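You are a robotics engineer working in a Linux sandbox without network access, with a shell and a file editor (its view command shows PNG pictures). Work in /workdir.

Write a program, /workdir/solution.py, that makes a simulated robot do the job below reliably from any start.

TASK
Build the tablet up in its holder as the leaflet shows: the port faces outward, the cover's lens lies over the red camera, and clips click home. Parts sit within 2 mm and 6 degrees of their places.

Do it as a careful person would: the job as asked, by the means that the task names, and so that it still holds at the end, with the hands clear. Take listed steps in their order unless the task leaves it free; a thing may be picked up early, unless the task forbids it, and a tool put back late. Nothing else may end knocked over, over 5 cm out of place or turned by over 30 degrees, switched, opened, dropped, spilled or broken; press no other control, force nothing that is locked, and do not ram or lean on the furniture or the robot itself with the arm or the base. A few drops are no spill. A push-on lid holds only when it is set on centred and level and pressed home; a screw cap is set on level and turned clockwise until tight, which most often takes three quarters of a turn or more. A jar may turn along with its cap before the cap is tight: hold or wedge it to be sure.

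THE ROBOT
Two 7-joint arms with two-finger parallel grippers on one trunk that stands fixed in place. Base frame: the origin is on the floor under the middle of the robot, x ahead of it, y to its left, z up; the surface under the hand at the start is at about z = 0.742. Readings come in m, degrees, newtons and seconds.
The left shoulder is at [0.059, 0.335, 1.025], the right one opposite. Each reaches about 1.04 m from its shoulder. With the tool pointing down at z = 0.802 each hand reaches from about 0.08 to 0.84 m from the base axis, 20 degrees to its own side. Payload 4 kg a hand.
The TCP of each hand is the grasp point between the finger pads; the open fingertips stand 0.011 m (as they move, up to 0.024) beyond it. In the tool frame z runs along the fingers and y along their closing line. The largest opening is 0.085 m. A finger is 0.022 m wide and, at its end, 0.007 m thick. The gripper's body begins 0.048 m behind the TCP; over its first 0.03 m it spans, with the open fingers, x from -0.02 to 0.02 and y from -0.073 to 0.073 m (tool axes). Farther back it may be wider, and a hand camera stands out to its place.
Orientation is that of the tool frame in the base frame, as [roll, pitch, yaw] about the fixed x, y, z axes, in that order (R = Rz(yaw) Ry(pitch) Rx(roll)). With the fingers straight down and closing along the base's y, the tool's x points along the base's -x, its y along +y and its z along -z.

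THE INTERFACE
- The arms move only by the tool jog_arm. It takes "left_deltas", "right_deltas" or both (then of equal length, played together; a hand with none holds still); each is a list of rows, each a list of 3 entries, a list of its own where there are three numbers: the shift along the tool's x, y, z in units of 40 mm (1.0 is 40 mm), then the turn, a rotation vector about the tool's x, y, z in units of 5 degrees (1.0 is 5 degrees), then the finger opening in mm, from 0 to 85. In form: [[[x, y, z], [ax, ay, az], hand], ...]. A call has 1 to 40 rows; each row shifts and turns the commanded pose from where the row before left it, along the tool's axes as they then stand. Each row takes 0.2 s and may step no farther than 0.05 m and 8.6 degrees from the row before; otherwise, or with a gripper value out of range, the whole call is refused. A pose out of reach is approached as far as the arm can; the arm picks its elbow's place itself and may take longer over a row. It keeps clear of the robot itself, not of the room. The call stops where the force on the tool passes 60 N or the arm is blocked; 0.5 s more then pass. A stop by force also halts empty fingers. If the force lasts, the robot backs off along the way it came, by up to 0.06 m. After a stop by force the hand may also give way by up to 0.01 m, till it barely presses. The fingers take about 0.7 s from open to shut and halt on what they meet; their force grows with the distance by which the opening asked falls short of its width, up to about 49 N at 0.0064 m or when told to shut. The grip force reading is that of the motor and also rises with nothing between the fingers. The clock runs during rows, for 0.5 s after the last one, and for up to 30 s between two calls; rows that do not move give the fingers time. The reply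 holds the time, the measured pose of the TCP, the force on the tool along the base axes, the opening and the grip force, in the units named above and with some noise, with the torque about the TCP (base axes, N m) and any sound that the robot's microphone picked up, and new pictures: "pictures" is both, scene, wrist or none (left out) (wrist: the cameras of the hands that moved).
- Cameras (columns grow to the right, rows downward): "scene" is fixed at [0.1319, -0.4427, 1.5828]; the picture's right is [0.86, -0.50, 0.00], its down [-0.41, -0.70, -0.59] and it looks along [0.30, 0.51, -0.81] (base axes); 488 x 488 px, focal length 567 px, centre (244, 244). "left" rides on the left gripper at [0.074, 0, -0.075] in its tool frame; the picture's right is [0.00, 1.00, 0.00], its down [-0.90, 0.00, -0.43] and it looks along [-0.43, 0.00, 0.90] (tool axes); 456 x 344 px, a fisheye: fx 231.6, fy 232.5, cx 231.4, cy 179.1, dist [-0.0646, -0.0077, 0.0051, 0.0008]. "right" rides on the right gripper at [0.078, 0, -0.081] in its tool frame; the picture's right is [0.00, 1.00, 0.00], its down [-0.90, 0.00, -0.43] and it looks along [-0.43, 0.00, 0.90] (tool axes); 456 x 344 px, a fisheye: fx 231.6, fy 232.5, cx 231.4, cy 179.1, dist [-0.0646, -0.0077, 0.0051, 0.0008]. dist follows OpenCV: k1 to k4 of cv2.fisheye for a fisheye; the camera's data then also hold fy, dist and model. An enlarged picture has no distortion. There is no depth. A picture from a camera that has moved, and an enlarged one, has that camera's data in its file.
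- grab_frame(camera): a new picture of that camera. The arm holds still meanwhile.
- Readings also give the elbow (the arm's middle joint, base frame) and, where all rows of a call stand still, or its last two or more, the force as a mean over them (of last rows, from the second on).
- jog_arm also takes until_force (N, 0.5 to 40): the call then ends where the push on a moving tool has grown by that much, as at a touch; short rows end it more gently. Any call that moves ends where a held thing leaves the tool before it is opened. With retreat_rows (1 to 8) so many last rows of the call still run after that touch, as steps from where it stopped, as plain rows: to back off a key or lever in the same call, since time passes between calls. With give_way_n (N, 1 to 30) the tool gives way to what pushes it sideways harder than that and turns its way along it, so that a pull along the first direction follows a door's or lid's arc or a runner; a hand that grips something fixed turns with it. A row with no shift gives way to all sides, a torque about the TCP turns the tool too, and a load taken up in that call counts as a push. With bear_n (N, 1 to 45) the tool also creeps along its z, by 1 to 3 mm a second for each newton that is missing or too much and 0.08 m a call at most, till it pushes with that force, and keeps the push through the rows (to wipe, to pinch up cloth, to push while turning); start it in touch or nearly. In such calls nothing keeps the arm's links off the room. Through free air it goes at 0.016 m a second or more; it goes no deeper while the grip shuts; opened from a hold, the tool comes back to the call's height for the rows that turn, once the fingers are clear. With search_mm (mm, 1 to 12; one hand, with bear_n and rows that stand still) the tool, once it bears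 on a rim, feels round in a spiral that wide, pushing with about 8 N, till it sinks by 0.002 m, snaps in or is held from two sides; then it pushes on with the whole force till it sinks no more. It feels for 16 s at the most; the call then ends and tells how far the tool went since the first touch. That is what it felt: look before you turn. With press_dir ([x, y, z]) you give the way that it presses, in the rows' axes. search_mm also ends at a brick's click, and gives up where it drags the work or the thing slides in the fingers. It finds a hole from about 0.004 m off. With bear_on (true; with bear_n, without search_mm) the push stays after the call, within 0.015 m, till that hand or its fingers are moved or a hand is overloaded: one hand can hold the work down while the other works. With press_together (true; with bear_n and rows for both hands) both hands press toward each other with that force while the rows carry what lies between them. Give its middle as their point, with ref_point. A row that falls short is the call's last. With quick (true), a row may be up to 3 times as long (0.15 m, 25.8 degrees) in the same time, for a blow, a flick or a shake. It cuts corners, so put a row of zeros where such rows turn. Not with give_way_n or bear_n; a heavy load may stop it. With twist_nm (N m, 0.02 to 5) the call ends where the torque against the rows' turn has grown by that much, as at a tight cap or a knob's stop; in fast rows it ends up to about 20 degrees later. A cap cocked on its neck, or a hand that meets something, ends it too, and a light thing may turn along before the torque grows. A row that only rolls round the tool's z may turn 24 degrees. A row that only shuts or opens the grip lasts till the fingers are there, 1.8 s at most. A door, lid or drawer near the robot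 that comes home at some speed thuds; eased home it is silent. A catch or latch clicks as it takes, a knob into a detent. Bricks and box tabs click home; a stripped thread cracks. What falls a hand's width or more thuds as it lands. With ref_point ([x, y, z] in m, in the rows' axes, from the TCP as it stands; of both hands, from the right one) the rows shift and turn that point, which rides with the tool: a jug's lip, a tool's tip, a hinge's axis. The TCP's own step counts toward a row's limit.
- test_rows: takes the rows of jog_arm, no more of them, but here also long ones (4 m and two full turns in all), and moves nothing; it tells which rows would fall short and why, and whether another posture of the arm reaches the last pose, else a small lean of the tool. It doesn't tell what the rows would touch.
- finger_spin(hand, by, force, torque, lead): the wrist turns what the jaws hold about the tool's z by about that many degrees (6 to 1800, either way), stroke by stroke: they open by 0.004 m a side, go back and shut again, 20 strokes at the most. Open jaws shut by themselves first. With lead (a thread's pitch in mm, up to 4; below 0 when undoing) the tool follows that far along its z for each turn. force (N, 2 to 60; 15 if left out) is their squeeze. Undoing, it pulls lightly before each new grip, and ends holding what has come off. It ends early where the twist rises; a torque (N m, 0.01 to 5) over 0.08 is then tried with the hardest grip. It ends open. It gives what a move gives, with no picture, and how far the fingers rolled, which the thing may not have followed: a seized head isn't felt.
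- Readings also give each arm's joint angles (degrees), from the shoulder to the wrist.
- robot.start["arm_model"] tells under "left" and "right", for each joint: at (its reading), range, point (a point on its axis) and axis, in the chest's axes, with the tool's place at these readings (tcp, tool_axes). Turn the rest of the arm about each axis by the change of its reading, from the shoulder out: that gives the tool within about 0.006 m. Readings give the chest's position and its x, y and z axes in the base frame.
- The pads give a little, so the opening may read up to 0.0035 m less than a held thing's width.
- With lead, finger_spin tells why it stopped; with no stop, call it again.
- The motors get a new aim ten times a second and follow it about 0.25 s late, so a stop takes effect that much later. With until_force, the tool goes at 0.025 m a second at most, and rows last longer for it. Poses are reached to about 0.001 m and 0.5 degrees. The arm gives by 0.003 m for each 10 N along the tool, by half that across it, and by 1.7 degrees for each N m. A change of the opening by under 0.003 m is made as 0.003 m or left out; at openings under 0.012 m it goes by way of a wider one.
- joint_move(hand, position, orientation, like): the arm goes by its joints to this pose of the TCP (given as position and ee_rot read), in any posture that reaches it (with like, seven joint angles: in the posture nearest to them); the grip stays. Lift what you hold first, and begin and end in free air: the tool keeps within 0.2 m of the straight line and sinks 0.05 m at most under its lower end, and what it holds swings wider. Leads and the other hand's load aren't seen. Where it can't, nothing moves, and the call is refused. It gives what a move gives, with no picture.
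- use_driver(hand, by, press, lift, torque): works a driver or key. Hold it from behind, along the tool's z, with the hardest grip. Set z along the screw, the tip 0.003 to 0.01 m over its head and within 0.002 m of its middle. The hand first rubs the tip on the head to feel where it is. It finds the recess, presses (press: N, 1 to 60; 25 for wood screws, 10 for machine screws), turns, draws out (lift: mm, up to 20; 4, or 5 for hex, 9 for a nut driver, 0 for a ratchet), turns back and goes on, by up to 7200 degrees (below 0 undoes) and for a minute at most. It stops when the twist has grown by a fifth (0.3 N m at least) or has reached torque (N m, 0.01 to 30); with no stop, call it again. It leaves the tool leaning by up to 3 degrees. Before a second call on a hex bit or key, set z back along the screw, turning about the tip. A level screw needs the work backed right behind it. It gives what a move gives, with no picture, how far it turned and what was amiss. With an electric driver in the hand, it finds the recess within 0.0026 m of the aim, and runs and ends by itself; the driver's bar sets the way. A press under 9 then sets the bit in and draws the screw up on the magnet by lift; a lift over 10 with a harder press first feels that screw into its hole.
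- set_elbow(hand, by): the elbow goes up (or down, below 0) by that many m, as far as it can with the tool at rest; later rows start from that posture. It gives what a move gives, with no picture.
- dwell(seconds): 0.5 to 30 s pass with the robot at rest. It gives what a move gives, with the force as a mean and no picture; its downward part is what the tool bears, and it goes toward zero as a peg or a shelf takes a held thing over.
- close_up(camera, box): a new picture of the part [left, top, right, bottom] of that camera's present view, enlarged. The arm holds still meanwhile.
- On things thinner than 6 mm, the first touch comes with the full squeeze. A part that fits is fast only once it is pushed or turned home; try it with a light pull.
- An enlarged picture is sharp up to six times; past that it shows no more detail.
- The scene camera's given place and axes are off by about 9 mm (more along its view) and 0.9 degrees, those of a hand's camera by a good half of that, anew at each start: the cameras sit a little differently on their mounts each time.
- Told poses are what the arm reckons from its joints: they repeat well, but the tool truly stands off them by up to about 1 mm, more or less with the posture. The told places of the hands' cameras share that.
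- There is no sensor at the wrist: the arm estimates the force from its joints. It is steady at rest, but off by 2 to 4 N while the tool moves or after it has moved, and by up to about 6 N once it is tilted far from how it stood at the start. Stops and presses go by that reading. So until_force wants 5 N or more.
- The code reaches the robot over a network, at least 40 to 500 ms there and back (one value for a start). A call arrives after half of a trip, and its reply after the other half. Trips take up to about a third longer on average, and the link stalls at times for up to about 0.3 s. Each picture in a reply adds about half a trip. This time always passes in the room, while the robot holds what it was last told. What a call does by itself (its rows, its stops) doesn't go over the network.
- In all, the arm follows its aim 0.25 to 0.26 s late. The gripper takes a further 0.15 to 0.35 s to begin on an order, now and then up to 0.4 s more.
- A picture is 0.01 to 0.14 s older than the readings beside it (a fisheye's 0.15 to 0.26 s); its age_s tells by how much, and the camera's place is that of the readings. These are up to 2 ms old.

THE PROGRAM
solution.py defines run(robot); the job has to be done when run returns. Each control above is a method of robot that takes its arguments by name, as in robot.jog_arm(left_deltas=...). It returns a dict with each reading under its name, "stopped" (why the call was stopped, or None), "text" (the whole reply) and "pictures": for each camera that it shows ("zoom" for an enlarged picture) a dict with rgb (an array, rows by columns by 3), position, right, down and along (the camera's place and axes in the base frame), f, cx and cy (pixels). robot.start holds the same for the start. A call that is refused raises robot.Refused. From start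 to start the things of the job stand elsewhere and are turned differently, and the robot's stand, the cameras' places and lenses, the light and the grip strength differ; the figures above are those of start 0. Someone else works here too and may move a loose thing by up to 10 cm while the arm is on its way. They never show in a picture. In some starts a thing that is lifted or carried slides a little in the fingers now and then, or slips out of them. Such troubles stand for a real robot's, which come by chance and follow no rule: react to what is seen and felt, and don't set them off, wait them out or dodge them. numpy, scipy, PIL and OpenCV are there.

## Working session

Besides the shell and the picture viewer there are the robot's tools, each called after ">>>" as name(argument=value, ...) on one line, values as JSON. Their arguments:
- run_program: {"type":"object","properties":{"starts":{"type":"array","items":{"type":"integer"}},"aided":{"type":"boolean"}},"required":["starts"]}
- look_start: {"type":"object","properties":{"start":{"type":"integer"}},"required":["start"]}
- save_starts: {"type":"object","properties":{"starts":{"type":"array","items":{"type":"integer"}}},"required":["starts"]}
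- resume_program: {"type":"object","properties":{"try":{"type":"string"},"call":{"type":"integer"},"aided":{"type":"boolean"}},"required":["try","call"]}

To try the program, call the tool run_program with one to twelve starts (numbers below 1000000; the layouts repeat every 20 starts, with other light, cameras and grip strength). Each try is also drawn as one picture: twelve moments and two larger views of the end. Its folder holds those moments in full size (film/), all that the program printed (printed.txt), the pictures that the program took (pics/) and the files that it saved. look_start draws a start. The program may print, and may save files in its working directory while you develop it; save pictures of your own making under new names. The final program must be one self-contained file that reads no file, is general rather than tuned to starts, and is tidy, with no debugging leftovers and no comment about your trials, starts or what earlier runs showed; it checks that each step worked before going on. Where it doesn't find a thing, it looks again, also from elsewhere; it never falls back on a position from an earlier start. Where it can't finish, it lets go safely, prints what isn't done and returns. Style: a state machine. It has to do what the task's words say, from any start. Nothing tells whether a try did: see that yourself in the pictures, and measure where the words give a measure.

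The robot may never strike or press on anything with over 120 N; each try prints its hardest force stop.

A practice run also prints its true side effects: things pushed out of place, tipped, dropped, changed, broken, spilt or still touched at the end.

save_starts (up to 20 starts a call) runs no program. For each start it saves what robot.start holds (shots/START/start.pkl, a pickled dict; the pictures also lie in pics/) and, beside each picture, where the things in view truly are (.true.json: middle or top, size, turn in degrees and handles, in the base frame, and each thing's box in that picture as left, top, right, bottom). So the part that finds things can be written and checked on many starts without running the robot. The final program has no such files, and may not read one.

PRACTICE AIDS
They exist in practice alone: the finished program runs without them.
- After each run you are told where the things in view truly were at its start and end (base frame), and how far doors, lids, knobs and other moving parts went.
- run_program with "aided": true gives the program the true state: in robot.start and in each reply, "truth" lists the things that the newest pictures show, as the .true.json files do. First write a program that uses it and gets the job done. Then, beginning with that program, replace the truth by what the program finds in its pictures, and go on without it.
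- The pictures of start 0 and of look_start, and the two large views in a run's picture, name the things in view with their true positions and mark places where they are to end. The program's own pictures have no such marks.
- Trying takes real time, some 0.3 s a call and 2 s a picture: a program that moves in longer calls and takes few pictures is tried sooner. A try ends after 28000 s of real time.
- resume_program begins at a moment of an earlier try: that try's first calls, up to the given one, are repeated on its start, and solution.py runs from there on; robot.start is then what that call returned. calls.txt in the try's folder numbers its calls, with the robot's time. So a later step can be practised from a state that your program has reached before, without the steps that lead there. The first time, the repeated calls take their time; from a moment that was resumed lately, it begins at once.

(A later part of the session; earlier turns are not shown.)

```bash
cd /workdir && cat src/f_grips.py
```

```text
# --------------------------------------------------------------------- grips

SPREAD = 5.5              # the fingers come down this much wider than the part
CHAMFER = 1.5             # of the fingertips
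PITCH = 25.0              # a hand that leans so far takes a thin plate with the corners of its fingertips


def release(width):
    """The opening that lets go of a part."""
    return max(width + 3.5, 13.0)


class Bench:
    """A map of the table with a cell for each millimetre: 0 is bare mat, 1 is taken or unseen."""

    def __init__(self):
        self.busy = np.ones((1600, 1100), np.float32)
        self.mat = None

    def cells(self, points):
        x, y = np.clip(np.round(points[..., :2]) + (0, 800), 0, (1099, 1599)).astype(int).reshape(-1, 2).T
        return y, x

    def note(self, picture, middle, half):
        plan = Plan(picture, pose(*np.round(middle[:2]), TABLE_Z + 3), half, 1.0)
        if self.mat is None:
            self.mat = np.median(plan.image[plan.seen], 0)
        busy = (np.linalg.norm(plan.edges, axis=2) ** 2 + 1 - likeness(plan.image, self.mat)) / 2
        grid = apply(plan.base, lattice(*(np.arange(-n, n + 1) for n in plan.counts)))
        self.busy[self.cells(grid[plan.seen])] = busy[plan.seen]

    def clear(self, model, at):
        self.busy[self.cells(apply(at, model.footprint(4, 0.6)))] = 0

    def clutter(self, points):
        return float(self.busy[self.cells(points)].mean())


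@dataclass
class Grip:
    """A way of taking a part from where it lies."""

    arm: Arm
    source: np.ndarray        # the part's frame, of those that its symmetry allows
    hand: np.ndarray          # where the hand closes
    width: float
    room: float               # between the fingertips and the ground
    bite: float               # how far the flats of the pads overlap the part
    direct: bool              # whether the part can go into its place as held
    cost: float = 0.0

    def covers(self, points):
        """The share of the points that lie under the open fingertips."""
        x, y, _ = abs(apply(inverse(self.hand), points)).T
        return np.mean((x < FINGER_HALF + 2) & (y < self.width / 2 + 12) & (y > self.width / 2))


def clearance_needed(part, built, held, width, margin=0.3):
    """How high over its place the part still is when the fingers that hold it meet something."""
    return headroom([(built, np.eye(4))], part.slot @ inverse(held), pads(width, release(width), margin))


def hand_poses(part, at, pitch):
    """Ways of setting the fingertips beside the part, level with its underside."""
    model = part.model
    for axis, flip, step, turn in itertools.product([k for k in (0, 1) if part.widths[k]], (0, 180), range(-3, 4),
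                                                    range(0, 360, max(45, model.period))):
        source = at @ pose(yaw=turn)
        spot = source @ pose(yaw=90 - 90 * axis + flip) @ pose(step * np.clip(model.size[1 - axis] / 12, 2.5, 9))
        rims = apply(spot, [(0, side * part.widths[axis] / 2, part.rim) for side in (-1, 1)])
        width, base = np.linalg.norm(rims[0, :2] - rims[1, :2]), rims[:, 2].min() - part.rim
        hand = (pose(*rims[:, :2].mean(0), base, yaw_of(spot)) @ twist((0, 0, 0, 0, pitch, 0))
                @ pose(-FINGER_HALF if pitch else 0, 0, tip_depth(width)))
        yield source, hand, width, base, abs(step)


def grips_at_pitch(part, at, arms, built, pitch):
    tablet = arms[0].tablet
    mat = tablet[2, 3] - FLOOR_RISE
    lowest = apply(at, part.model.corners)[:, 2].min()
    surface = lowest if lowest < mat + 2.2 else mat
    chamfer = CHAMFER * (np.cos(np.radians(pitch)) - np.sin(np.radians(pitch)))

    def in_reach(arm, hand):
        return arm.reaches(hand) and arm.reaches(lifted(hand, 50))

    for source, hand, width, base, offset in hand_poses(part, at, pitch):
        able = [arm for arm in arms if in_reach(arm, hand)]
        if not able:
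            continue
        ground = max(surface - base, headroom([(built, tablet)], hand, pads(width, width + SPREAD, 0.8)))
        deepest = max(part.lowest, ground + (0 if part.thin and pitch else 0.4))
        options = [(False, deepest, 3.0)]
        for margin, penalty in ((2.2, 0.0), (1.0, 1.0)):
            needed = clearance_needed(part, built, inverse(hand) @ source, width, margin)
            options.append((True, max(deepest, needed - max(part.drop, part.clip) + 0.5), penalty))
        for arm, (direct, rise, penalty) in itertools.product(able, options):
            closing, bite = lifted(hand, rise), part.rim - rise - chamfer
            stops = [closing] + [arm.tablet @ part.slot @ inverse(source) @ closing] * direct
            if bite > 0 and in_reach(arm, stops[-1]):
                cost = (penalty + 4 * max(0.0, 0.9 - bite) - min(bite, 2.5) + 0.15 * offset + 0.02 * width
                        + 0.02 * pitch + 0.05 * sum(map(arm.exposure, stops))
                        + np.mean([arm.wind(stop) + apart(stop, pose(*arm.shoulder)) for stop in stops]) / 500)
                yield Grip(arm, source, closing, width, rise - ground, bite, direct, cost)


def possible_grips(part, at, arms, built):
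    """The grips that the known surroundings and the arms' reach allow; the hand leans only where it has to."""
    for pitches in ((0, PITCH),) if part.thin else ((0,), (PITCH / 2, PITCH)):
        grips = [grip for pitch in pitches for grip in grips_at_pitch(part, at, arms, built, pitch)]
        if grips:
            break
    return grips
```

```bash
cd /workdir && cat src/g_job.py
```

```text
# ------------------------------------------------------------------- the job

SURVEY_TILES = [[(365, 100), (615, 100), (615, 300), (365, 300)],
                [(340, 30), (590, 70), (640, 230), (590, 400), (340, 400), (340, 220)]]
HOVER = 26.0              # over a grip, for the last look
MAX_SETBACKS = 12         # for each part
MAX_SURVEYS = 3           # for each part


class State(Enum):
    SET_UP = auto()
    CHOOSE = auto()
    SURVEY = auto()
    FIND = auto()
    APPROACH = auto()
    PICK = auto()
    CARRY = auto()
    SEAT = auto()
    SET_ASIDE = auto()
    CHECK = auto()
    PRESS = auto()
    INSPECT = auto()
    RECOVER = auto()
    FINISH = auto()
    DONE = auto()


class Job:
    """The state machine: each state is the method of that name, which returns the next state."""

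    def __init__(self, robot):
        self.arms = [Arm(robot, 'left'), Arm(robot, 'right')]
        self.bench, self.views, self.known_leads = Bench(), [], {}
        self.done, self.built, self.inspections = [], assembly([]), 0
        self.begin(PARTS[0])

    def begin(self, part):
        self.part = part
        self.at, self.picture = None, None      # where the part was last seen, and in what
        self.grip, self.held = None, None       # `held` is the part's frame in the hand's
        self.leads, self.failed_grips = [], []
        self.setbacks, self.surveys, self.detours, self.clicks = 0, 0, 0, 0

    def step(self, state):
        return getattr(self, state.name.lower())()

    def after_setback(self, state, reason):
        print(f'{self.part.name}, {state.name.lower()}: {reason}')
        self.setbacks += 1
        if state is State.FINISH:
            return State.DONE
        if self.setbacks > MAX_SETBACKS + 2:
            return State.FINISH
        return State.RECOVER if self.views else State.SET_UP

    # What the states share.

    @property
    def mat_level(self):
        return self.arm.tablet[2, 3] - FLOOR_RISE

    @property
    def scene(self):
        return [(self.built, self.arm.tablet)]

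    @property
    def enough(self):
        """The share of its edges that confirm the part; the pen is round and shiny and shows fewer."""
        return 0.3 if self.part.model is PEN else 0.45

    def use(self, arm):
        """Gets the other arm out of the way."""
        for other in self.arms:
            if other is not arm:
                other.park()
        self.arm = arm
        return arm

    def middle(self, at):
        return apply(at, (0, 0, self.part.model.face / 2))

    def resting(self, at):
        """That frame, level and let down on to the mat or the tablet."""
        under = highest(self.scene, apply(at, self.part.model.footprint(0, 4)))
        return pose(*at[:2, 3], np.median(np.maximum(under, self.mat_level)), yaw_of(at))

    def best_grip(self, at, arms):
        def cost(grip):
            points = apply(grip.hand, pads(grip.width + 5, grip.width + 3))
            clutter = self.bench.clutter(points) if self.part.lowest < 0 else 0
            return (grip.cost + 6 * clutter + 0.2 * (grip.arm is not self.arm) + 3 * self.detours * (not grip.direct)
                    + 5 * sum(failed.covers(points) for failed in self.failed_grips))

        return min(possible_grips(self.part, at, arms, self.built), key=cost, default=None)

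    def gather_leads(self, views):
        """Places in these pictures that look like the part, the likeliest first."""
        model, found, leads = self.part.model, [], []
        for picture, middle, half in views:
            found += scan(picture, model, middle, half, count=3)
        taken = [self.arm.tablet @ part.slot for part in self.done if part.model is model]
        for score, at in sorted(found, key=lambda f: -f[0]):
            in_tablet = highest(self.scene, at[None, :3, 3])[0] > self.mat_level
            if score > 0.1 and all(apart(at, other) > 8 for other in leads + taken) and (self.at is not None
                                                                                         or not in_tablet):
                leads.append(at)
        return [self.resting(at) for at in leads]

    def examine(self, lead, yaw):
        """Looks down on a place; tells whether the part is there, and notes just where."""
        model, arm = self.part.model, self.arm
        half, middle = model.radius + 16, self.middle(lead)
        arm.travel(arm.overlook(middle, max(165, 2.1 * half), yaw), CRUISE)
        self.picture = picture = arm.look(middle, half)
        self.bench.note(picture, middle, half)
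        rises = (0, 6) if model.radius > 30 else (0,)
        found = [scan(picture, model, along_ray(picture, lead, rise)[:3, 3], half, finer=1.5)[0] for rise in rises]
        score, at = pinpoint(picture, model, max(found, key=lambda f: f[0])[1], (-3, 0, 3) if rises[1:] else rises)
        at, support = fit_freely([picture], model, at, self.scene)
        taken = any(apart(at, arm.tablet @ part.slot) < 4 for part in self.done if part.model is model)
        if score < 0.25 or support < self.enough + 0.1 or taken:
            return False
        self.at = at
        return True

    def tablet_in(self, picture, others):
        """The tablet's frame as that picture has it, so that the camera's errors cancel."""
        at, support = fit([picture], self.built, self.arm.tablet, (1, 1, 0.1, 0.05, 0.05, 0.2), others)
        return at if support > 0.3 else self.arm.tablet

    def in_place(self, part, at, tablet):
        error = inverse(tablet @ part.slot) @ at
        return apart(error, pose()) < 1.6 and (part.model is MOTOR or abs(wrap(yaw_of(error), part.model.period)) < 4.5)

    def carry_height(self):
        """The height of the TCP that takes the held part just over everything, and higher off the mat."""
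        tablet = self.arm.tablet
        clear = max(self.mat_level + COVER.height + 8, tablet[2, 3] + self.built.height + 8)
        if abs(self.arm.at[1, 3] - tablet[1, 3]) > 330:
            clear += 25
        lowest = apply(self.arm.at @ self.held, self.part.model.corners)[:, 2].min()
        return self.arm.at[2, 3] + clear - lowest

    def still_held(self):
        if not self.arm.holds(self.grip.width):
            raise Setback('it slipped out of the fingers')

    def let_go(self):
        """Opens the fingers where they are and lifts them off."""
        arm = self.arm
        self.at, self.held = arm.at @ self.held, None
        arm.move(lifted(arm.aim, arm.at[2, 3] - arm.aim[2, 3]), opening=release(self.grip.width), rest=4)
        arm.rise(arm.at[2, 3] + 30, 10)

    # The states.

    def set_up(self):
        guess = None
        self.arm.park()
        for arm in self.arms:
            self.use(arm)
            calibrate(arm, spot_tablet(arm) if guess is None else guess)
            guess = arm.tablet
        self.take_views(SURVEY_TILES[0], 8)
        return State.CHOOSE

    def take_views(self, tiles, yaw):
        views = []
        for arm in sorted(self.arms, key=lambda a: a is not self.arm):
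            self.use(arm)
            for x, y in tiles:
                middle = np.array([x, y * arm.sign, self.mat_level])
                arm.travel(arm.nearest(arm.viewpoint(middle, 310, yaw * arm.sign, 8)), CRUISE, opening=85)
                views.append((arm.look(middle, 140), middle, 150))
                self.bench.note(*views[-1])
        self.views, self.known_leads = views, {}

    def choose(self):
        todo = [part for part in PARTS if part not in self.done]
        if not todo:
            return State.FINISH
        if todo[0].model is COVER and self.part is not todo[0] and self.inspections < 3:
            return State.INSPECT
        self.begin(todo[0])
        if self.part.model not in self.known_leads:
            self.known_leads[self.part.model] = self.gather_leads(self.views)[:3]
        self.leads = self.known_leads[self.part.model]
        return State.FIND

    def survey(self):
        """Looks over the whole table again, each time from other places."""
        self.surveys += 1
        if self.surveys > MAX_SURVEYS:
            print(f'{self.part.name}: not found')
            return State.FINISH
        self.take_views(SURVEY_TILES[self.surveys % 2], 8 + 25 * self.surveys)
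        self.at = self.arm.tablet if self.at is None else self.at
        self.leads = self.known_leads[self.part.model] = self.gather_leads(self.views)[:5]
        return State.FIND

    def find(self):
        """Follows the leads; where the first one fails, it looks round it before going on."""
        looked_round = False
        while self.leads:
            lead = self.leads.pop(0)
            grip = self.best_grip(lead, self.arms)
            arm = self.use(grip.arm if grip else min(self.arms, key=lambda a: apart(lead, pose(*a.shoulder))))
            yaw = yaw_of(grip.hand) if grip else 45 * arm.sign
            if arm.overlook(self.middle(lead), 300, yaw) is None:
                continue
            if self.examine(lead, yaw):
                return State.APPROACH
            if not looked_round:
                looked_round, half = True, 110 + self.part.model.radius
                arm.travel(arm.overlook(lead[:3, 3], 300, yaw), CRUISE)
                view = arm.look(lead[:3, 3], half), lead[:3, 3], half
                self.leads[:0] = self.gather_leads([view])[:2]
        return State.SURVEY

    def approach(self):
        """Hovers over the grip; the view from there, with the one from above, gives height and tilt."""
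        model, pictures = self.part.model, [self.picture]
        for _ in range(3):
            grip = self.best_grip(self.at, self.arms)
            if grip is None:
                raise Setback('there is no room for the fingers')
            if self.grip and len(pictures) > 1 and grip.arm is self.arm and self.arm.miss(lifted(grip.hand, HOVER)) < 12:
                break
            self.grip, arm = grip, self.use(grip.arm)
            arm.travel(lifted(grip.hand, HOVER), CRUISE - 30, opening=grip.width + SPREAD)
            pictures[1:] = [arm.look(self.middle(self.at), model.radius + 8)]
            at, support = fit_freely(pictures, model, self.at, self.scene)
            if support < self.enough - 0.1:
                raise Setback('it is no longer where it was seen')
            corners = apply(at, model.corners)[:, 2]
            if corners.min() < self.mat_level - 4.5:
                raise Setback('the two views of it disagree')
            self.at = at if np.ptp(corners) > 2.2 else levelled(at)
        self.grip = grip
        return State.PICK

    def pick(self):
        """Feels for the ground beside the part, closes at the planned height and lifts."""
        grip, arm = self.grip, self.use(self.grip.arm)
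        self.failed_grips.append(grip)
        hand, source = grip.hand, grip.source
        if arm.miss(lifted(hand, HOVER)) > 1.5:
            arm.travel(lifted(hand, HOVER), CRUISE - 30, opening=grip.width + SPREAD)
        if arm.move(lifted(hand, HOVER - 2), lifted(hand, grip.bite + 4), step=5, until_force=8):
            raise Setback('a finger met something on the way down')
        shorter = tip_depth(grip.width) - tip_depth(grip.width + SPREAD)
        felt = arm.feel(lifted(hand, -(grip.room + shorter + 6 if grip.room < 3 else 0)))
        if felt is not None:
            error = felt + shorter + grip.room - hand[2, 3]
            on_ground = apply(arm.at, pads(arm.width, arm.width))[:, 2].min() < self.mat_level + 0.8
            if error < (1.8 if on_ground else 1.0):
                hand, source = lifted(hand, error), lifted(source, error)
            elif error - grip.room < grip.bite - 0.5:
                hand = lifted(hand, max(0.0, error - grip.room + 0.3))
            else:
                raise Setback('a finger met something beside it')
        if self.part.thin and grip.room < 0.5:
            arm.move(lifted(hand, -1.5))
        else:
            arm.sink(hand)
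        arm.move(opening=grip.width - (2 if self.part.thin else 5), rest=5)
        self.held = inverse(arm.at) @ source
        if not arm.holds(grip.width):
            self.let_go()
            raise Setback('the fingers did not close on it')
        arm.rise(self.carry_height(), 8)
        self.still_held()
        self.failed_grips.pop()
        self.bench.clear(self.part.model, source)
        return State.CARRY if grip.direct else State.SET_ASIDE

    def carry(self):
        arm = self.arm
        hover = arm.tablet @ lifted(self.part.slot, 12) @ inverse(self.held)
        arm.travel(hover, self.carry_height())
        self.still_held()
        return State.SEAT

    def sight_held(self):
        """Measures how the part lies in the fingers, and gives the tablet's frame from the same picture."""
        arm, model = self.arm, self.part.model
        picture = arm.look(self.middle(arm.at @ self.held), model.radius + 22)
        expected = picture.hand @ self.held
        at, support = fit([picture], model, expected, (1.5, 1.5, model.radius / 60, 0.7, 0.7, 2), self.scene)
        if support < 0.65:
            start = expected @ inverse(levelled(expected)) @ pinpoint(picture, model, levelled(expected))[1]
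            slid, better = fit_freely([picture], model, start, self.scene)
            if better > support + 0.15:
                at, support = slid, better
        if support < self.enough - 0.1:
            raise Setback('it does not lie right in the fingers')
        self.held = inverse(picture.hand) @ at
        return self.tablet_in(picture, [(model, at)])

    def seat(self):
        """Lines the part up with its place, lowers it till it rests and lets go."""
        arm, part = self.arm, self.part
        self.clicks = arm.clicks
        for attempt in range(3):
            tablet = self.sight_held()
            goal = tablet @ part.slot @ inverse(self.held)
            rests = max(clearance_needed(part, self.built, self.held, self.grip.width), part.clip)
            if rests > max(part.drop, part.clip) + 1.5 or not arm.reaches(goal):
                raise Setback('it cannot be set in as it is held')
            arm.move(lifted(goal, 9), lifted(goal, max(rests + 3, 7.5 * (part.model is BOARD))), step=3, rest=1)
            felt = arm.feel(lifted(goal, -6))
            self.still_held()
            gap = np.inf if felt is None else felt - goal[2, 3]
            if gap < rests + (0.9 if attempt < 2 else 4) or arm.clicks > self.clicks:
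                self.let_go()
                return State.CHECK
            arm.move(lifted(goal, max(9, arm.at[2, 3] - goal[2, 3] + 4)), rest=3)
        raise Setback('it did not come to rest in its place')

    def set_aside(self):
        """Puts the part down on bare mat in reach of both arms, to take it anew."""
        arm, tablet = self.arm, self.arm.tablet
        part_at, area = arm.at @ self.held, self.part.model.footprint(14, 4)
        lowest = apply(part_at, self.part.model.corners)[:, 2].min()
        moves = [pose(x, y, self.mat_level, turn) @ pose(*-part_at[:2, 3], -lowest)
                 for x in np.arange(310, tablet[0, 3] + 1, 15) for y in range(-240, 241, 15)
                 for turn in range(0, 360, 45)]

        def cost(move):
            return (self.bench.clutter(apply(move @ part_at, area)) + abs(wrap(yaw_of(move))) / 30000
                    + apart(move @ part_at, pose(tablet[0, 3] - 140, tablet[1, 3] / 2)) / 4000)

        moves = [move for move in sorted(moves, key=cost) if arm.reaches(move @ arm.at)]
        handy = (move for move in moves[:24] if any(
            grip.direct for grip in possible_grips(self.part, self.resting(move @ part_at), self.arms, self.built)))
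        goal = next(handy, moves[0]) @ arm.at
        arm.travel(lifted(goal, 8), self.carry_height())
        self.still_held()
        arm.feel(lifted(goal, -8))
        self.let_go()
        self.leads.insert(0, self.resting(self.at))
        self.detours += 1
        return State.FIND if self.setbacks + self.detours <= MAX_SETBACKS else State.FINISH

    def check(self):
        """Looks from above whether the part lies in its place; if not, it is taken again."""
        part, arm = self.part, self.arm
        if not self.examine(arm.tablet @ part.slot, yaw_of(arm.at)):
            raise Setback('it is not seen in its place')
        if not self.in_place(part, self.at, self.tablet_in(self.picture, [(part.model, self.at)])):
            raise Setback('it lies off its place')
        return State.PRESS

    def press(self):
        """Feels with shut fingers that the part lies flat; a clip is pushed till it clicks."""
        part, arm = self.part, self.arm
        middle = apply(arm.tablet @ part.slot, (0, 0, part.top + tip_depth(0)))
        turns = sorted(range(-180, 180, 90), key=lambda turn: abs(wrap(yaw_of(arm.tablet) + turn - yaw_of(arm.at))))
        top = next((at for at in (pose(*middle, yaw_of(arm.tablet) + turn) for turn in turns) if arm.reaches(at)), None)
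        if top is None:
            self.use(self.arms[arm is self.arms[0]])
            return State.PRESS
        arm.travel(lifted(top, 6), top[2, 3] + 25, opening=0)
        felt = arm.feel(lifted(top, -6))
        home = top[2, 3] + (part.clip / 2 if part.clip else 0.8)
        if felt is not None and (part.clip or felt > home):
            for force in (15, 30, 45) if part.clip else (10,):
                if arm.clicks == self.clicks:
                    arm.move(rest=6, bear_n=force)
            if arm.clicks == self.clicks:
                arm.move(lifted(top, 4))
                felt = arm.feel(lifted(top, -6))
        arm.rise(top[2, 3] + 35)
        if felt is None or felt < top[2, 3] - 1.5:
            raise Setback('it is not felt in its place')
        if felt > home and arm.clicks == self.clicks:
            raise Setback('it did not go home')
        self.done.append(part)
        self.built = assembly(self.done)
        return State.CHOOSE

    def inspect(self):
        """Before the cover hides them, sees that all parts are still in their places."""
        self.inspections += 1
        arm = self.use(min(self.arms, key=lambda a: apart(a.tablet, pose(*a.shoulder))))
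        pictures = {}
        for x in (-70, 0, 70):
            middle = apply(arm.tablet, (x, 0, 0))
            arm.travel(arm.overlook(middle, 190, 45 * arm.sign), CRUISE, opening=85)
            picture = arm.look(middle, 85)
            pictures[x] = picture, self.tablet_in(picture, [])
        for part in self.done:
            picture, tablet = pictures[min(pictures, key=lambda x: abs(x - part.place[0]))]
            rest = [other for other in self.done if other is not part]
            at, support = fit([picture], part.model, tablet @ part.slot, (1.5, 1.5, 0.1, 1, 1, 3),
                              [(assembly(rest), tablet)])
            if support < 0.4 or not self.in_place(part, at, tablet):
                print(f'{part.name}: no longer seen in its place')
                self.done, self.built = rest, assembly(rest)
                self.begin(part)
                self.at, self.clicks = tablet @ part.slot, arm.clicks
                return State.CHECK
        self.begin(next(part for part in PARTS if part not in self.done))
        return State.CHOOSE

    def recover(self):
        """Gets the hand free and empty, and takes up the trail of the part again."""
        arm = self.arm
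        if self.held is not None and arm.holds(self.grip.width):
            arm.rise(self.carry_height(), 8)
            return State.SET_ASIDE
        if self.held is not None:
            self.at, self.held = arm.at @ self.held, None
        arm.rise(CRUISE - 30)
        if self.setbacks % 4 == 0:
            arm.park()
        if self.at is not None:
            self.leads.insert(0, self.resting(self.at))
        return State.FIND if self.setbacks <= MAX_SETBACKS else State.FINISH

    def finish(self):
        """Lets down whatever is still held and takes the hands away."""
        arm = self.arm
        if self.held is not None:
            arm.feel(lifted(arm.aim, self.mat_level - 8 - (arm.at @ self.held)[2, 3]))
            self.let_go()
        for arm in self.arms:
            arm.park()
        return State.DONE


def run(robot):
    job, state = Job(robot), State.SET_UP
    while state is not State.DONE:
        try:
            state = job.step(state)
        except (Setback, robot.Refused) as reason:
            state = job.after_setback(state, reason)
    missing = [part.name for part in PARTS if part not in job.done]
    print('Not done: ' + ', '.join(missing) if missing else 'The tablet is built.')
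```

```bash
cd /workdir && cat w/devtools.py w/ed.py w/lib.py w/p.sh w/mk.sh w/v.py; ls w; ls
```

```text
import pickle, time
np.set_printoptions(suppress=True,precision=2,linewidth=170)
class Rec:
    def __init__(s,robot):
        s.r=robot; s.start=robot.start; s.Refused=robot.Refused; s.n=0; s.t=0
    def __getattr__(s,name):
        f=getattr(s.r,name)
        def g(**kw):
            r=f(**kw); s.n+=1; s.t=r.get('time',s.t)
            for l in r['text'].split('\n'):
                if 'out of reach' in l: print('   [%d] %s'%(s.n,l[:250]))
                if l.startswith('heard'): print('   [%d] %s'%(s.n,l[:200]), r.get('heard'))
            if r.get('stopped') and 'as much as was asked' not in r['stopped']: print('   [%d] STOP %s'%(s.n,r['stopped'][:200]))
            return r
        return g
SHOTS=[]; PICS={}; JOB=[]; DEPTH=[0]; WINDS=[]
def NAME(m):
    n=next((k for k,v in globals().items() if v is m),None)
    return n or [PARTS.index(p) for p in getattr(m,'parts',[])]
_assembly=assembly
def assembly(parts):
    m=_assembly(parts); m.parts=list(parts); return m
def pic_id(pic):
    if not hasattr(pic,'id'):
        pic.id=len(PICS)
        PICS[pic.id]=dict(data={k:v for k,v in pic.data.items() if k!='rgb'},png=cv2.imencode('.png',pic.data['rgb'][...,::-1])[1],camera=pic.camera,gain=pic.gain,hand=getattr(pic,'hand',None),width=getattr(pic,'width',None))
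    return pic.id
def shot(tag,pics,model,at,others=(),start=None):
    SHOTS.append(dict(tag=tag,pics=[pic_id(p) for p in pics],at=at,start=start,model=NAME(model),others=[(NAME(m),a) for m,a in others]))
    return len(SHOTS)-1
_look=Arm.look
def look(self,point,half):
    p=_look(self,point,half); p.width=self.width; pic_id(p); return p
Arm.look=look
_read=Arm.read
def read(self,reply):
    _read(self,reply)
    if hasattr(self,'shoulder'): WINDS.append((self.sign,self.wind(self.at),tilt_of(self.at),*self.at[:3,3],*reply[self.side+'_joint angles']))
Arm.read=read
_feel=Arm.feel
def feel(self,goal):
    r=_feel(self,goal); print('     feel',r and round(r,1),'tips %.1f'%(self.at[2,3]-tip_depth(self.width)),'rel',(inverse(pose(*goal[:3,3]))@self.at)[:3,3],self.reply[self.side+'_wrist_force']); return r
Arm.feel=feel
_move=Arm.move
def move(self,*g,**k):
    r=_move(self,*g,**k)
    if 'bear_n' in k: print('     bear',k['bear_n'],'z %.1f'%self.at[2,3],self.reply[self.side+'_wrist_force'])
    elif 'opening' in k and k.get('rest',0)>3: print('     fingers %.1f -> %.1f, %.0f N'%(k['opening'],self.width,self.squeeze),self.reply[self.side+'_wrist_force'])
    return r
Arm.move=move
def logged(name):
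    f=globals()[name]
    def g(pictures,model,start,*a,**k):
        DEPTH[0]+=1
        try: at,q=f(pictures,model,start,*a,**k)
        finally: DEPTH[0]-=1
        if not DEPTH[0]:
            others=k.get('others',(a[1] if len(a)>1 else ()) if name=='fit' else a[0])
            i=shot(JOB[0].state_name+' '+JOB[0].part.name,pictures,model,at,others,start); n=NAME(model)
            print('     #%d %s %s q=%.2f'%(i,name,n if isinstance(n,str) else 'built',q),at[:3,3],'yaw %.1f tilt %.1f'%(yaw_of(at),tilt_of(at)),'d',untwist(inverse(start)@at))
        return at,q
    globals()[name]=g
logged('fit'); logged('fit_freely')
_pinpoint=pinpoint
def pinpoint(*a):
    r=_pinpoint(*a); print('     pinpoint %.2f'%r[0]); return r
_inplace=Job.in_place
def in_place(self,part,at,tablet):
    print('     offset',part.name,untwist(inverse(tablet@part.slot)@at)); return _inplace(self,part,at,tablet)
Job.in_place=in_place
_gather=Job.gather_leads
def gather(self,views):
    r=_gather(self,views); print('     leads',[(*a[:3,3].round().tolist(),round(yaw_of(a))) for a in r[:5]]); return r
Job.gather_leads=gather
_step=Job.step
def step(self,state):
    JOB[:]=[self]; self.state_name=state.name; R=self.arms[0].robot
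    print('%s %s [call %d, %.0f s, cpu %.0f]'%(state.name,self.part.name,R.n,R.t,time.process_time()))
    if state is State.PICK:
        g=self.grip; print('     grip',g.arm.side,'hand',g.hand[:3,3],'yaw %.0f'%yaw_of(g.hand),'rel',untwist(inverse(g.source)@g.hand),'w %.1f room %.1f bite %.1f'%(g.width,g.room,g.bite),g.direct,'cost %.2f'%g.cost,'expo %.0f'%g.arm.exposure(g.hand))
    r=_step(self,state)
    if state is State.SET_UP:
        for a in self.arms: print(a.side,a.tablet[:3,3],yaw_of(a.tablet),untwist(a.mount),a.gain)
    return r
Job.step=step
_run=run
def run(robot):
    try: _run(Rec(robot))
    finally:
        j=JOB[0]
        pickle.dump(dict(shots=SHOTS,pics=PICS,winds=WINDS,busy=np.uint8(j.bench.busy*255),views=[(p.id,m,h) for p,m,h in j.views],cal={a.side:dict(mount=a.mount,gain=a.gain,tablet=a.tablet,camera=a.camera) for a in j.arms}),open('log.pkl','wb'))
def sub(f,a,b,cnt=1):
    f='/workdir/src/'+f if not f.startswith('/') else f
    s=open(f).read(); assert a in s,(f,a); open(f,'w').write(s.replace(a,b,cnt))
def between(f,a,b,new):
    f='/workdir/src/'+f if not f.startswith('/') else f
    s=open(f).read(); i=s.index(a); j=s.index(b,i+1) if b else len(s); open(f,'w').write(s[:i]+new+s[j:])
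import glob,json,pickle,time,os
for _f in sorted(glob.glob('/workdir/src/[a-z]_*.py')): exec(compile(open(_f).read(),_f,'exec'))
np.set_printoptions(suppress=True,precision=2,linewidth=160)
def load(f):
    j=json.load(open(f.replace('.png','.json')))
    j={k:(np.array(v) if isinstance(v,list) else v) for k,v in j.items()}
    j['rgb']=cv2.imread(f)[...,::-1].copy(); j['name']=f.split('/')[-1][:3]
    return j
def zooms(run): return [load(f) for f in sorted(glob.glob(f'/workdir/runs/{run}*/pics/*zoom.png'))]
def save(f,im): cv2.imwrite(f,np.clip(im,0,255).astype(np.uint8)[...,::-1])
def overlay(pic,model,at,others=(),k=2,reach=0.5):
    e=Edges(pic,model,at,others); e.find(at,reach)
    im=cv2.resize(np.clip(pic.data['rgb']*1.3,0,255).astype(np.uint8),None,fx=k,fy=k,interpolation=cv2.INTER_CUBIC)
    if len(e.points):
      for p,er,w,t in zip(pic.project(apply(at,e.points)),e.errors(at),e.weight,e.trust):
        good=abs(er)<max(0.3,0.7/e.scale) and w>0.2*t
        cv2.circle(im,tuple(int(v) for v in ((p*k-0.5)*16)),14,(0,255,0) if good else (255,0,255),-1,cv2.LINE_AA,4)
    return im
def tile(ims,cols):
    H=max(i.shape[0] for i in ims);W=max(i.shape[1] for i in ims)
    M=np.zeros(((len(ims)+cols-1)//cols*H,cols*W,3),np.uint8)
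    for k,i in enumerate(ims): M[k//cols*H:k//cols*H+i.shape[0],k%cols*W:k%cols*W+i.shape[1]]=np.clip(i,0,255)
    return M
def orthoview(pic,O,u0,u1,v0,v1,s,z=0,step=5):
    g=lattice(u0+(np.arange(int((u1-u0)*s))+.5)/s,v1-(np.arange(int((v1-v0)*s))+.5)/s,z)
    m=np.float32(pic.project(apply(O,g))-0.5)
    im=np.clip(cv2.remap(pic.data['rgb'],m[...,0],m[...,1],cv2.INTER_CUBIC)*1.25,0,255).astype(np.uint8); o=im.copy()
    if not step: return im
    for u in np.arange(np.ceil(u0/step)*step,u1,step):
        x=int((u-u0)*s); cv2.line(o,(x,0),(x,im.shape[0]),(255,0,255),1)
        for a in (im,o): cv2.putText(a,'%g'%u,(x+2,10),0,0.35,(255,255,255),1)
    for v in np.arange(np.ceil(v0/step)*step,v1,step):
        y=int((v1-v)*s); cv2.line(o,(0,y),(im.shape[1],y),(255,0,255),1)
        for a in (im,o): cv2.putText(a,'%g'%v,(2,y-2),0,0.35,(255,255,255),1)
    return cv2.addWeighted(im,0.6,o,0.4,0)
def pics18():
    C=pickle.load(open('/workdir/w/cals.pkl','rb'))
    return {d['name']:Picture(d,C['18l' if int(d['name'])<120 else '18r'][0]) for d in zooms('005')}
NAMES={'tablet speaker':'SPEAKER','antenna block':'ANTENNA','vibration motor':'MOTOR','charging port board':'PORT','large camera':'LARGE_CAMERA','small camera':'SMALL_CAMERA','tablet main board':'BOARD','tablet battery':'BATTERY','battery bridge':'BRIDGE','shield can':'SHIELD','card reader':'READER','modem module':'MODEM','tablet back cover':'COVER','tablet pen':'PEN'}
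def truth(k):
    out={}
    for c in ('scene','left','right'):
        for t in json.load(open(f'/workdir/shots/{k%20}/pics/000_{c}.true.json'))['things']:
            if t['name'] in NAMES: out[(t['name'],tuple(t['centre']))]=t
    return [(NAMES[t['name']],pose(t['centre'][0]*1e3,t['centre'][1]*1e3,t['foot_top_z'][0]*1e3,t['yaw']),t['tilt']) for t in out.values()]
def colours(pic,model,at):
    g=lattice(np.arange(-model.size[0]/2,model.size[0]/2,0.4),np.arange(-model.size[1]/2,model.size[1]/2,0.4),model.face).reshape(-1,3)
    P=apply(at,g); idx,_,top=cast([(model,at)],pic.eye,P-pic.eye)
    px=pic.project(P); ok=pic.inside(px)&top&(idx>=0)
    col=np.concatenate([pic.sample(c[None])[0] for c in np.array_split(px,len(px)//30000+1)]); nm=np.array([s.colour for s in model.solids])[idx]
    return {n:np.median(col[ok&(nm==n)],0) for n in set(nm[ok])}
def shots(run):
    out=pickle.load(open(glob.glob(f'/workdir/runs/{run}*/shots.pkl')[0],'rb'))
    for i,s in enumerate(out):
        p=Picture(dict(s['data'],rgb=cv2.imdecode(s['png'],1)[...,::-1]),gain=s['gain']); p.camera=s['camera']; p.hand=s['hand']; p.width=s['width']
        if s['hand'] is not None: p.blockers=[(fingers(s['width']),s['hand'])]
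        s['pic']=p; s['m']=globals().get(s['model']); s['o']=[(globals()[n],a) for n,a in s['others'] if n in globals()]; s['i']=i
    return out
class Log:
    def __init__(s,run):
        s.dir=glob.glob(f'/workdir/runs/{run}*')[0]; s.L=pickle.load(open(s.dir+'/log.pkl','rb')); s.shots=s.L['shots']; s.cache={}
    def pic(s,i):
        if i not in s.cache:
            d=s.L['pics'][i]; p=Picture(dict(d['data'],rgb=cv2.imdecode(d['png'],1)[...,::-1]),gain=d['gain']); p.camera=d['camera']; p.hand=d['hand']; p.width=d['width']
            if d['hand'] is not None: p.blockers=[(fingers(d['width']),d['hand'])]
            s.cache[i]=p
        return s.cache[i]
    def model(s,n):
        if isinstance(n,str): return globals()[n]
        k=tuple(n)
        if k not in s.cache: s.cache[k]=assembly([PARTS[i] for i in n])
        return s.cache[k]
    def get(s,i):
        h=s.shots[i]; return [s.pic(k) for k in h['pics']],s.model(h['model']),h['at'],[(s.model(n),a) for n,a in h['others']]
def label(im,t):
    im=np.ascontiguousarray(im); cv2.putText(im,t,(4,16),0,0.55,(255,255,0),1,cv2.LINE_AA); return im
#!/bin/bash
# p.sh RUN [from-pattern] [lines]: compact log
f=$(ls -d /workdir/runs/$1*/printed.txt | head -1)
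if [ -n "$2" ]; then grep -A${3:-100000} -m1 "$2" $f | cut -c1-175; else cut -c1-175 $f; fi
#!/bin/bash
cd /workdir; cat src/[a-z]_*.py $@ > solution.py; python3 -m pyflakes solution.py 2>/dev/null; python3 -c "import ast;ast.parse(open('/workdir/solution.py').read())"
# v.py RUN cols size idx...   (idx: shot numbers, a-b ranges; pN raw picture; suffix r = no overlay)
from lib import *
import sys
L=Log(sys.argv[1]); cols,sz=int(sys.argv[2]),int(sys.argv[3]); ims=[]
for a in sys.argv[4:]:
    raw=a.endswith('r'); a=a.rstrip('r')
    if a[0]=='p':
        for i in range(int(a[1:].split('-')[0]),int(a[1:].split('-')[-1])+1): ims.append(label(cv2.resize(L.pic(i).data['rgb'],(sz,sz),interpolation=cv2.INTER_AREA),'p%d'%i))
        continue
    for i in range(int(a.split('-')[0]),int(a.split('-')[-1])+1):
        P,m,at,o=L.get(i)
        im=np.clip(P[-1].data['rgb']*1.2,0,255).astype(np.uint8) if raw else overlay(P[-1],m,at,o)
        ims.append(label(cv2.resize(im,(sz,sz),interpolation=cv2.INTER_AREA if im.shape[0]>sz else cv2.INTER_CUBIC),'%d %s'%(i,L.shots[i]['tag'])))
save('/workdir/w/a.png',tile(ims,cols))
a.png
b.png
base.py
c.png
cal0.pkl
cal0.py
cal0r.pkl
cal1.py
cal18.pkl
cal2.py
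cal3.py
cal4.py
cals.pkl
col.py
dev.py
devtools.py
dims.py
e3.py
e4.py
ed.py
emb.py
lib.py
m0.png
m12.png
m16.png
m4.png
m8.png
mk.sh
mont.py
o1.py
o1.txt
o2.py
o2.txt
o3.py
p.sh
sh.py
src_020
src_old
sv.py
t1.py
t10.py
t2.py
t3.py
t4.py
t5.py
t6.py
t7.py
t8.py
t9.py
tablets.pkl
truth.txt
v.py
x1.py
x2.py
x3.py
x4.py
x5.py
x6.py
x7.py
x8.py
pics
runs
shots
solution.py
src
start0
w
```

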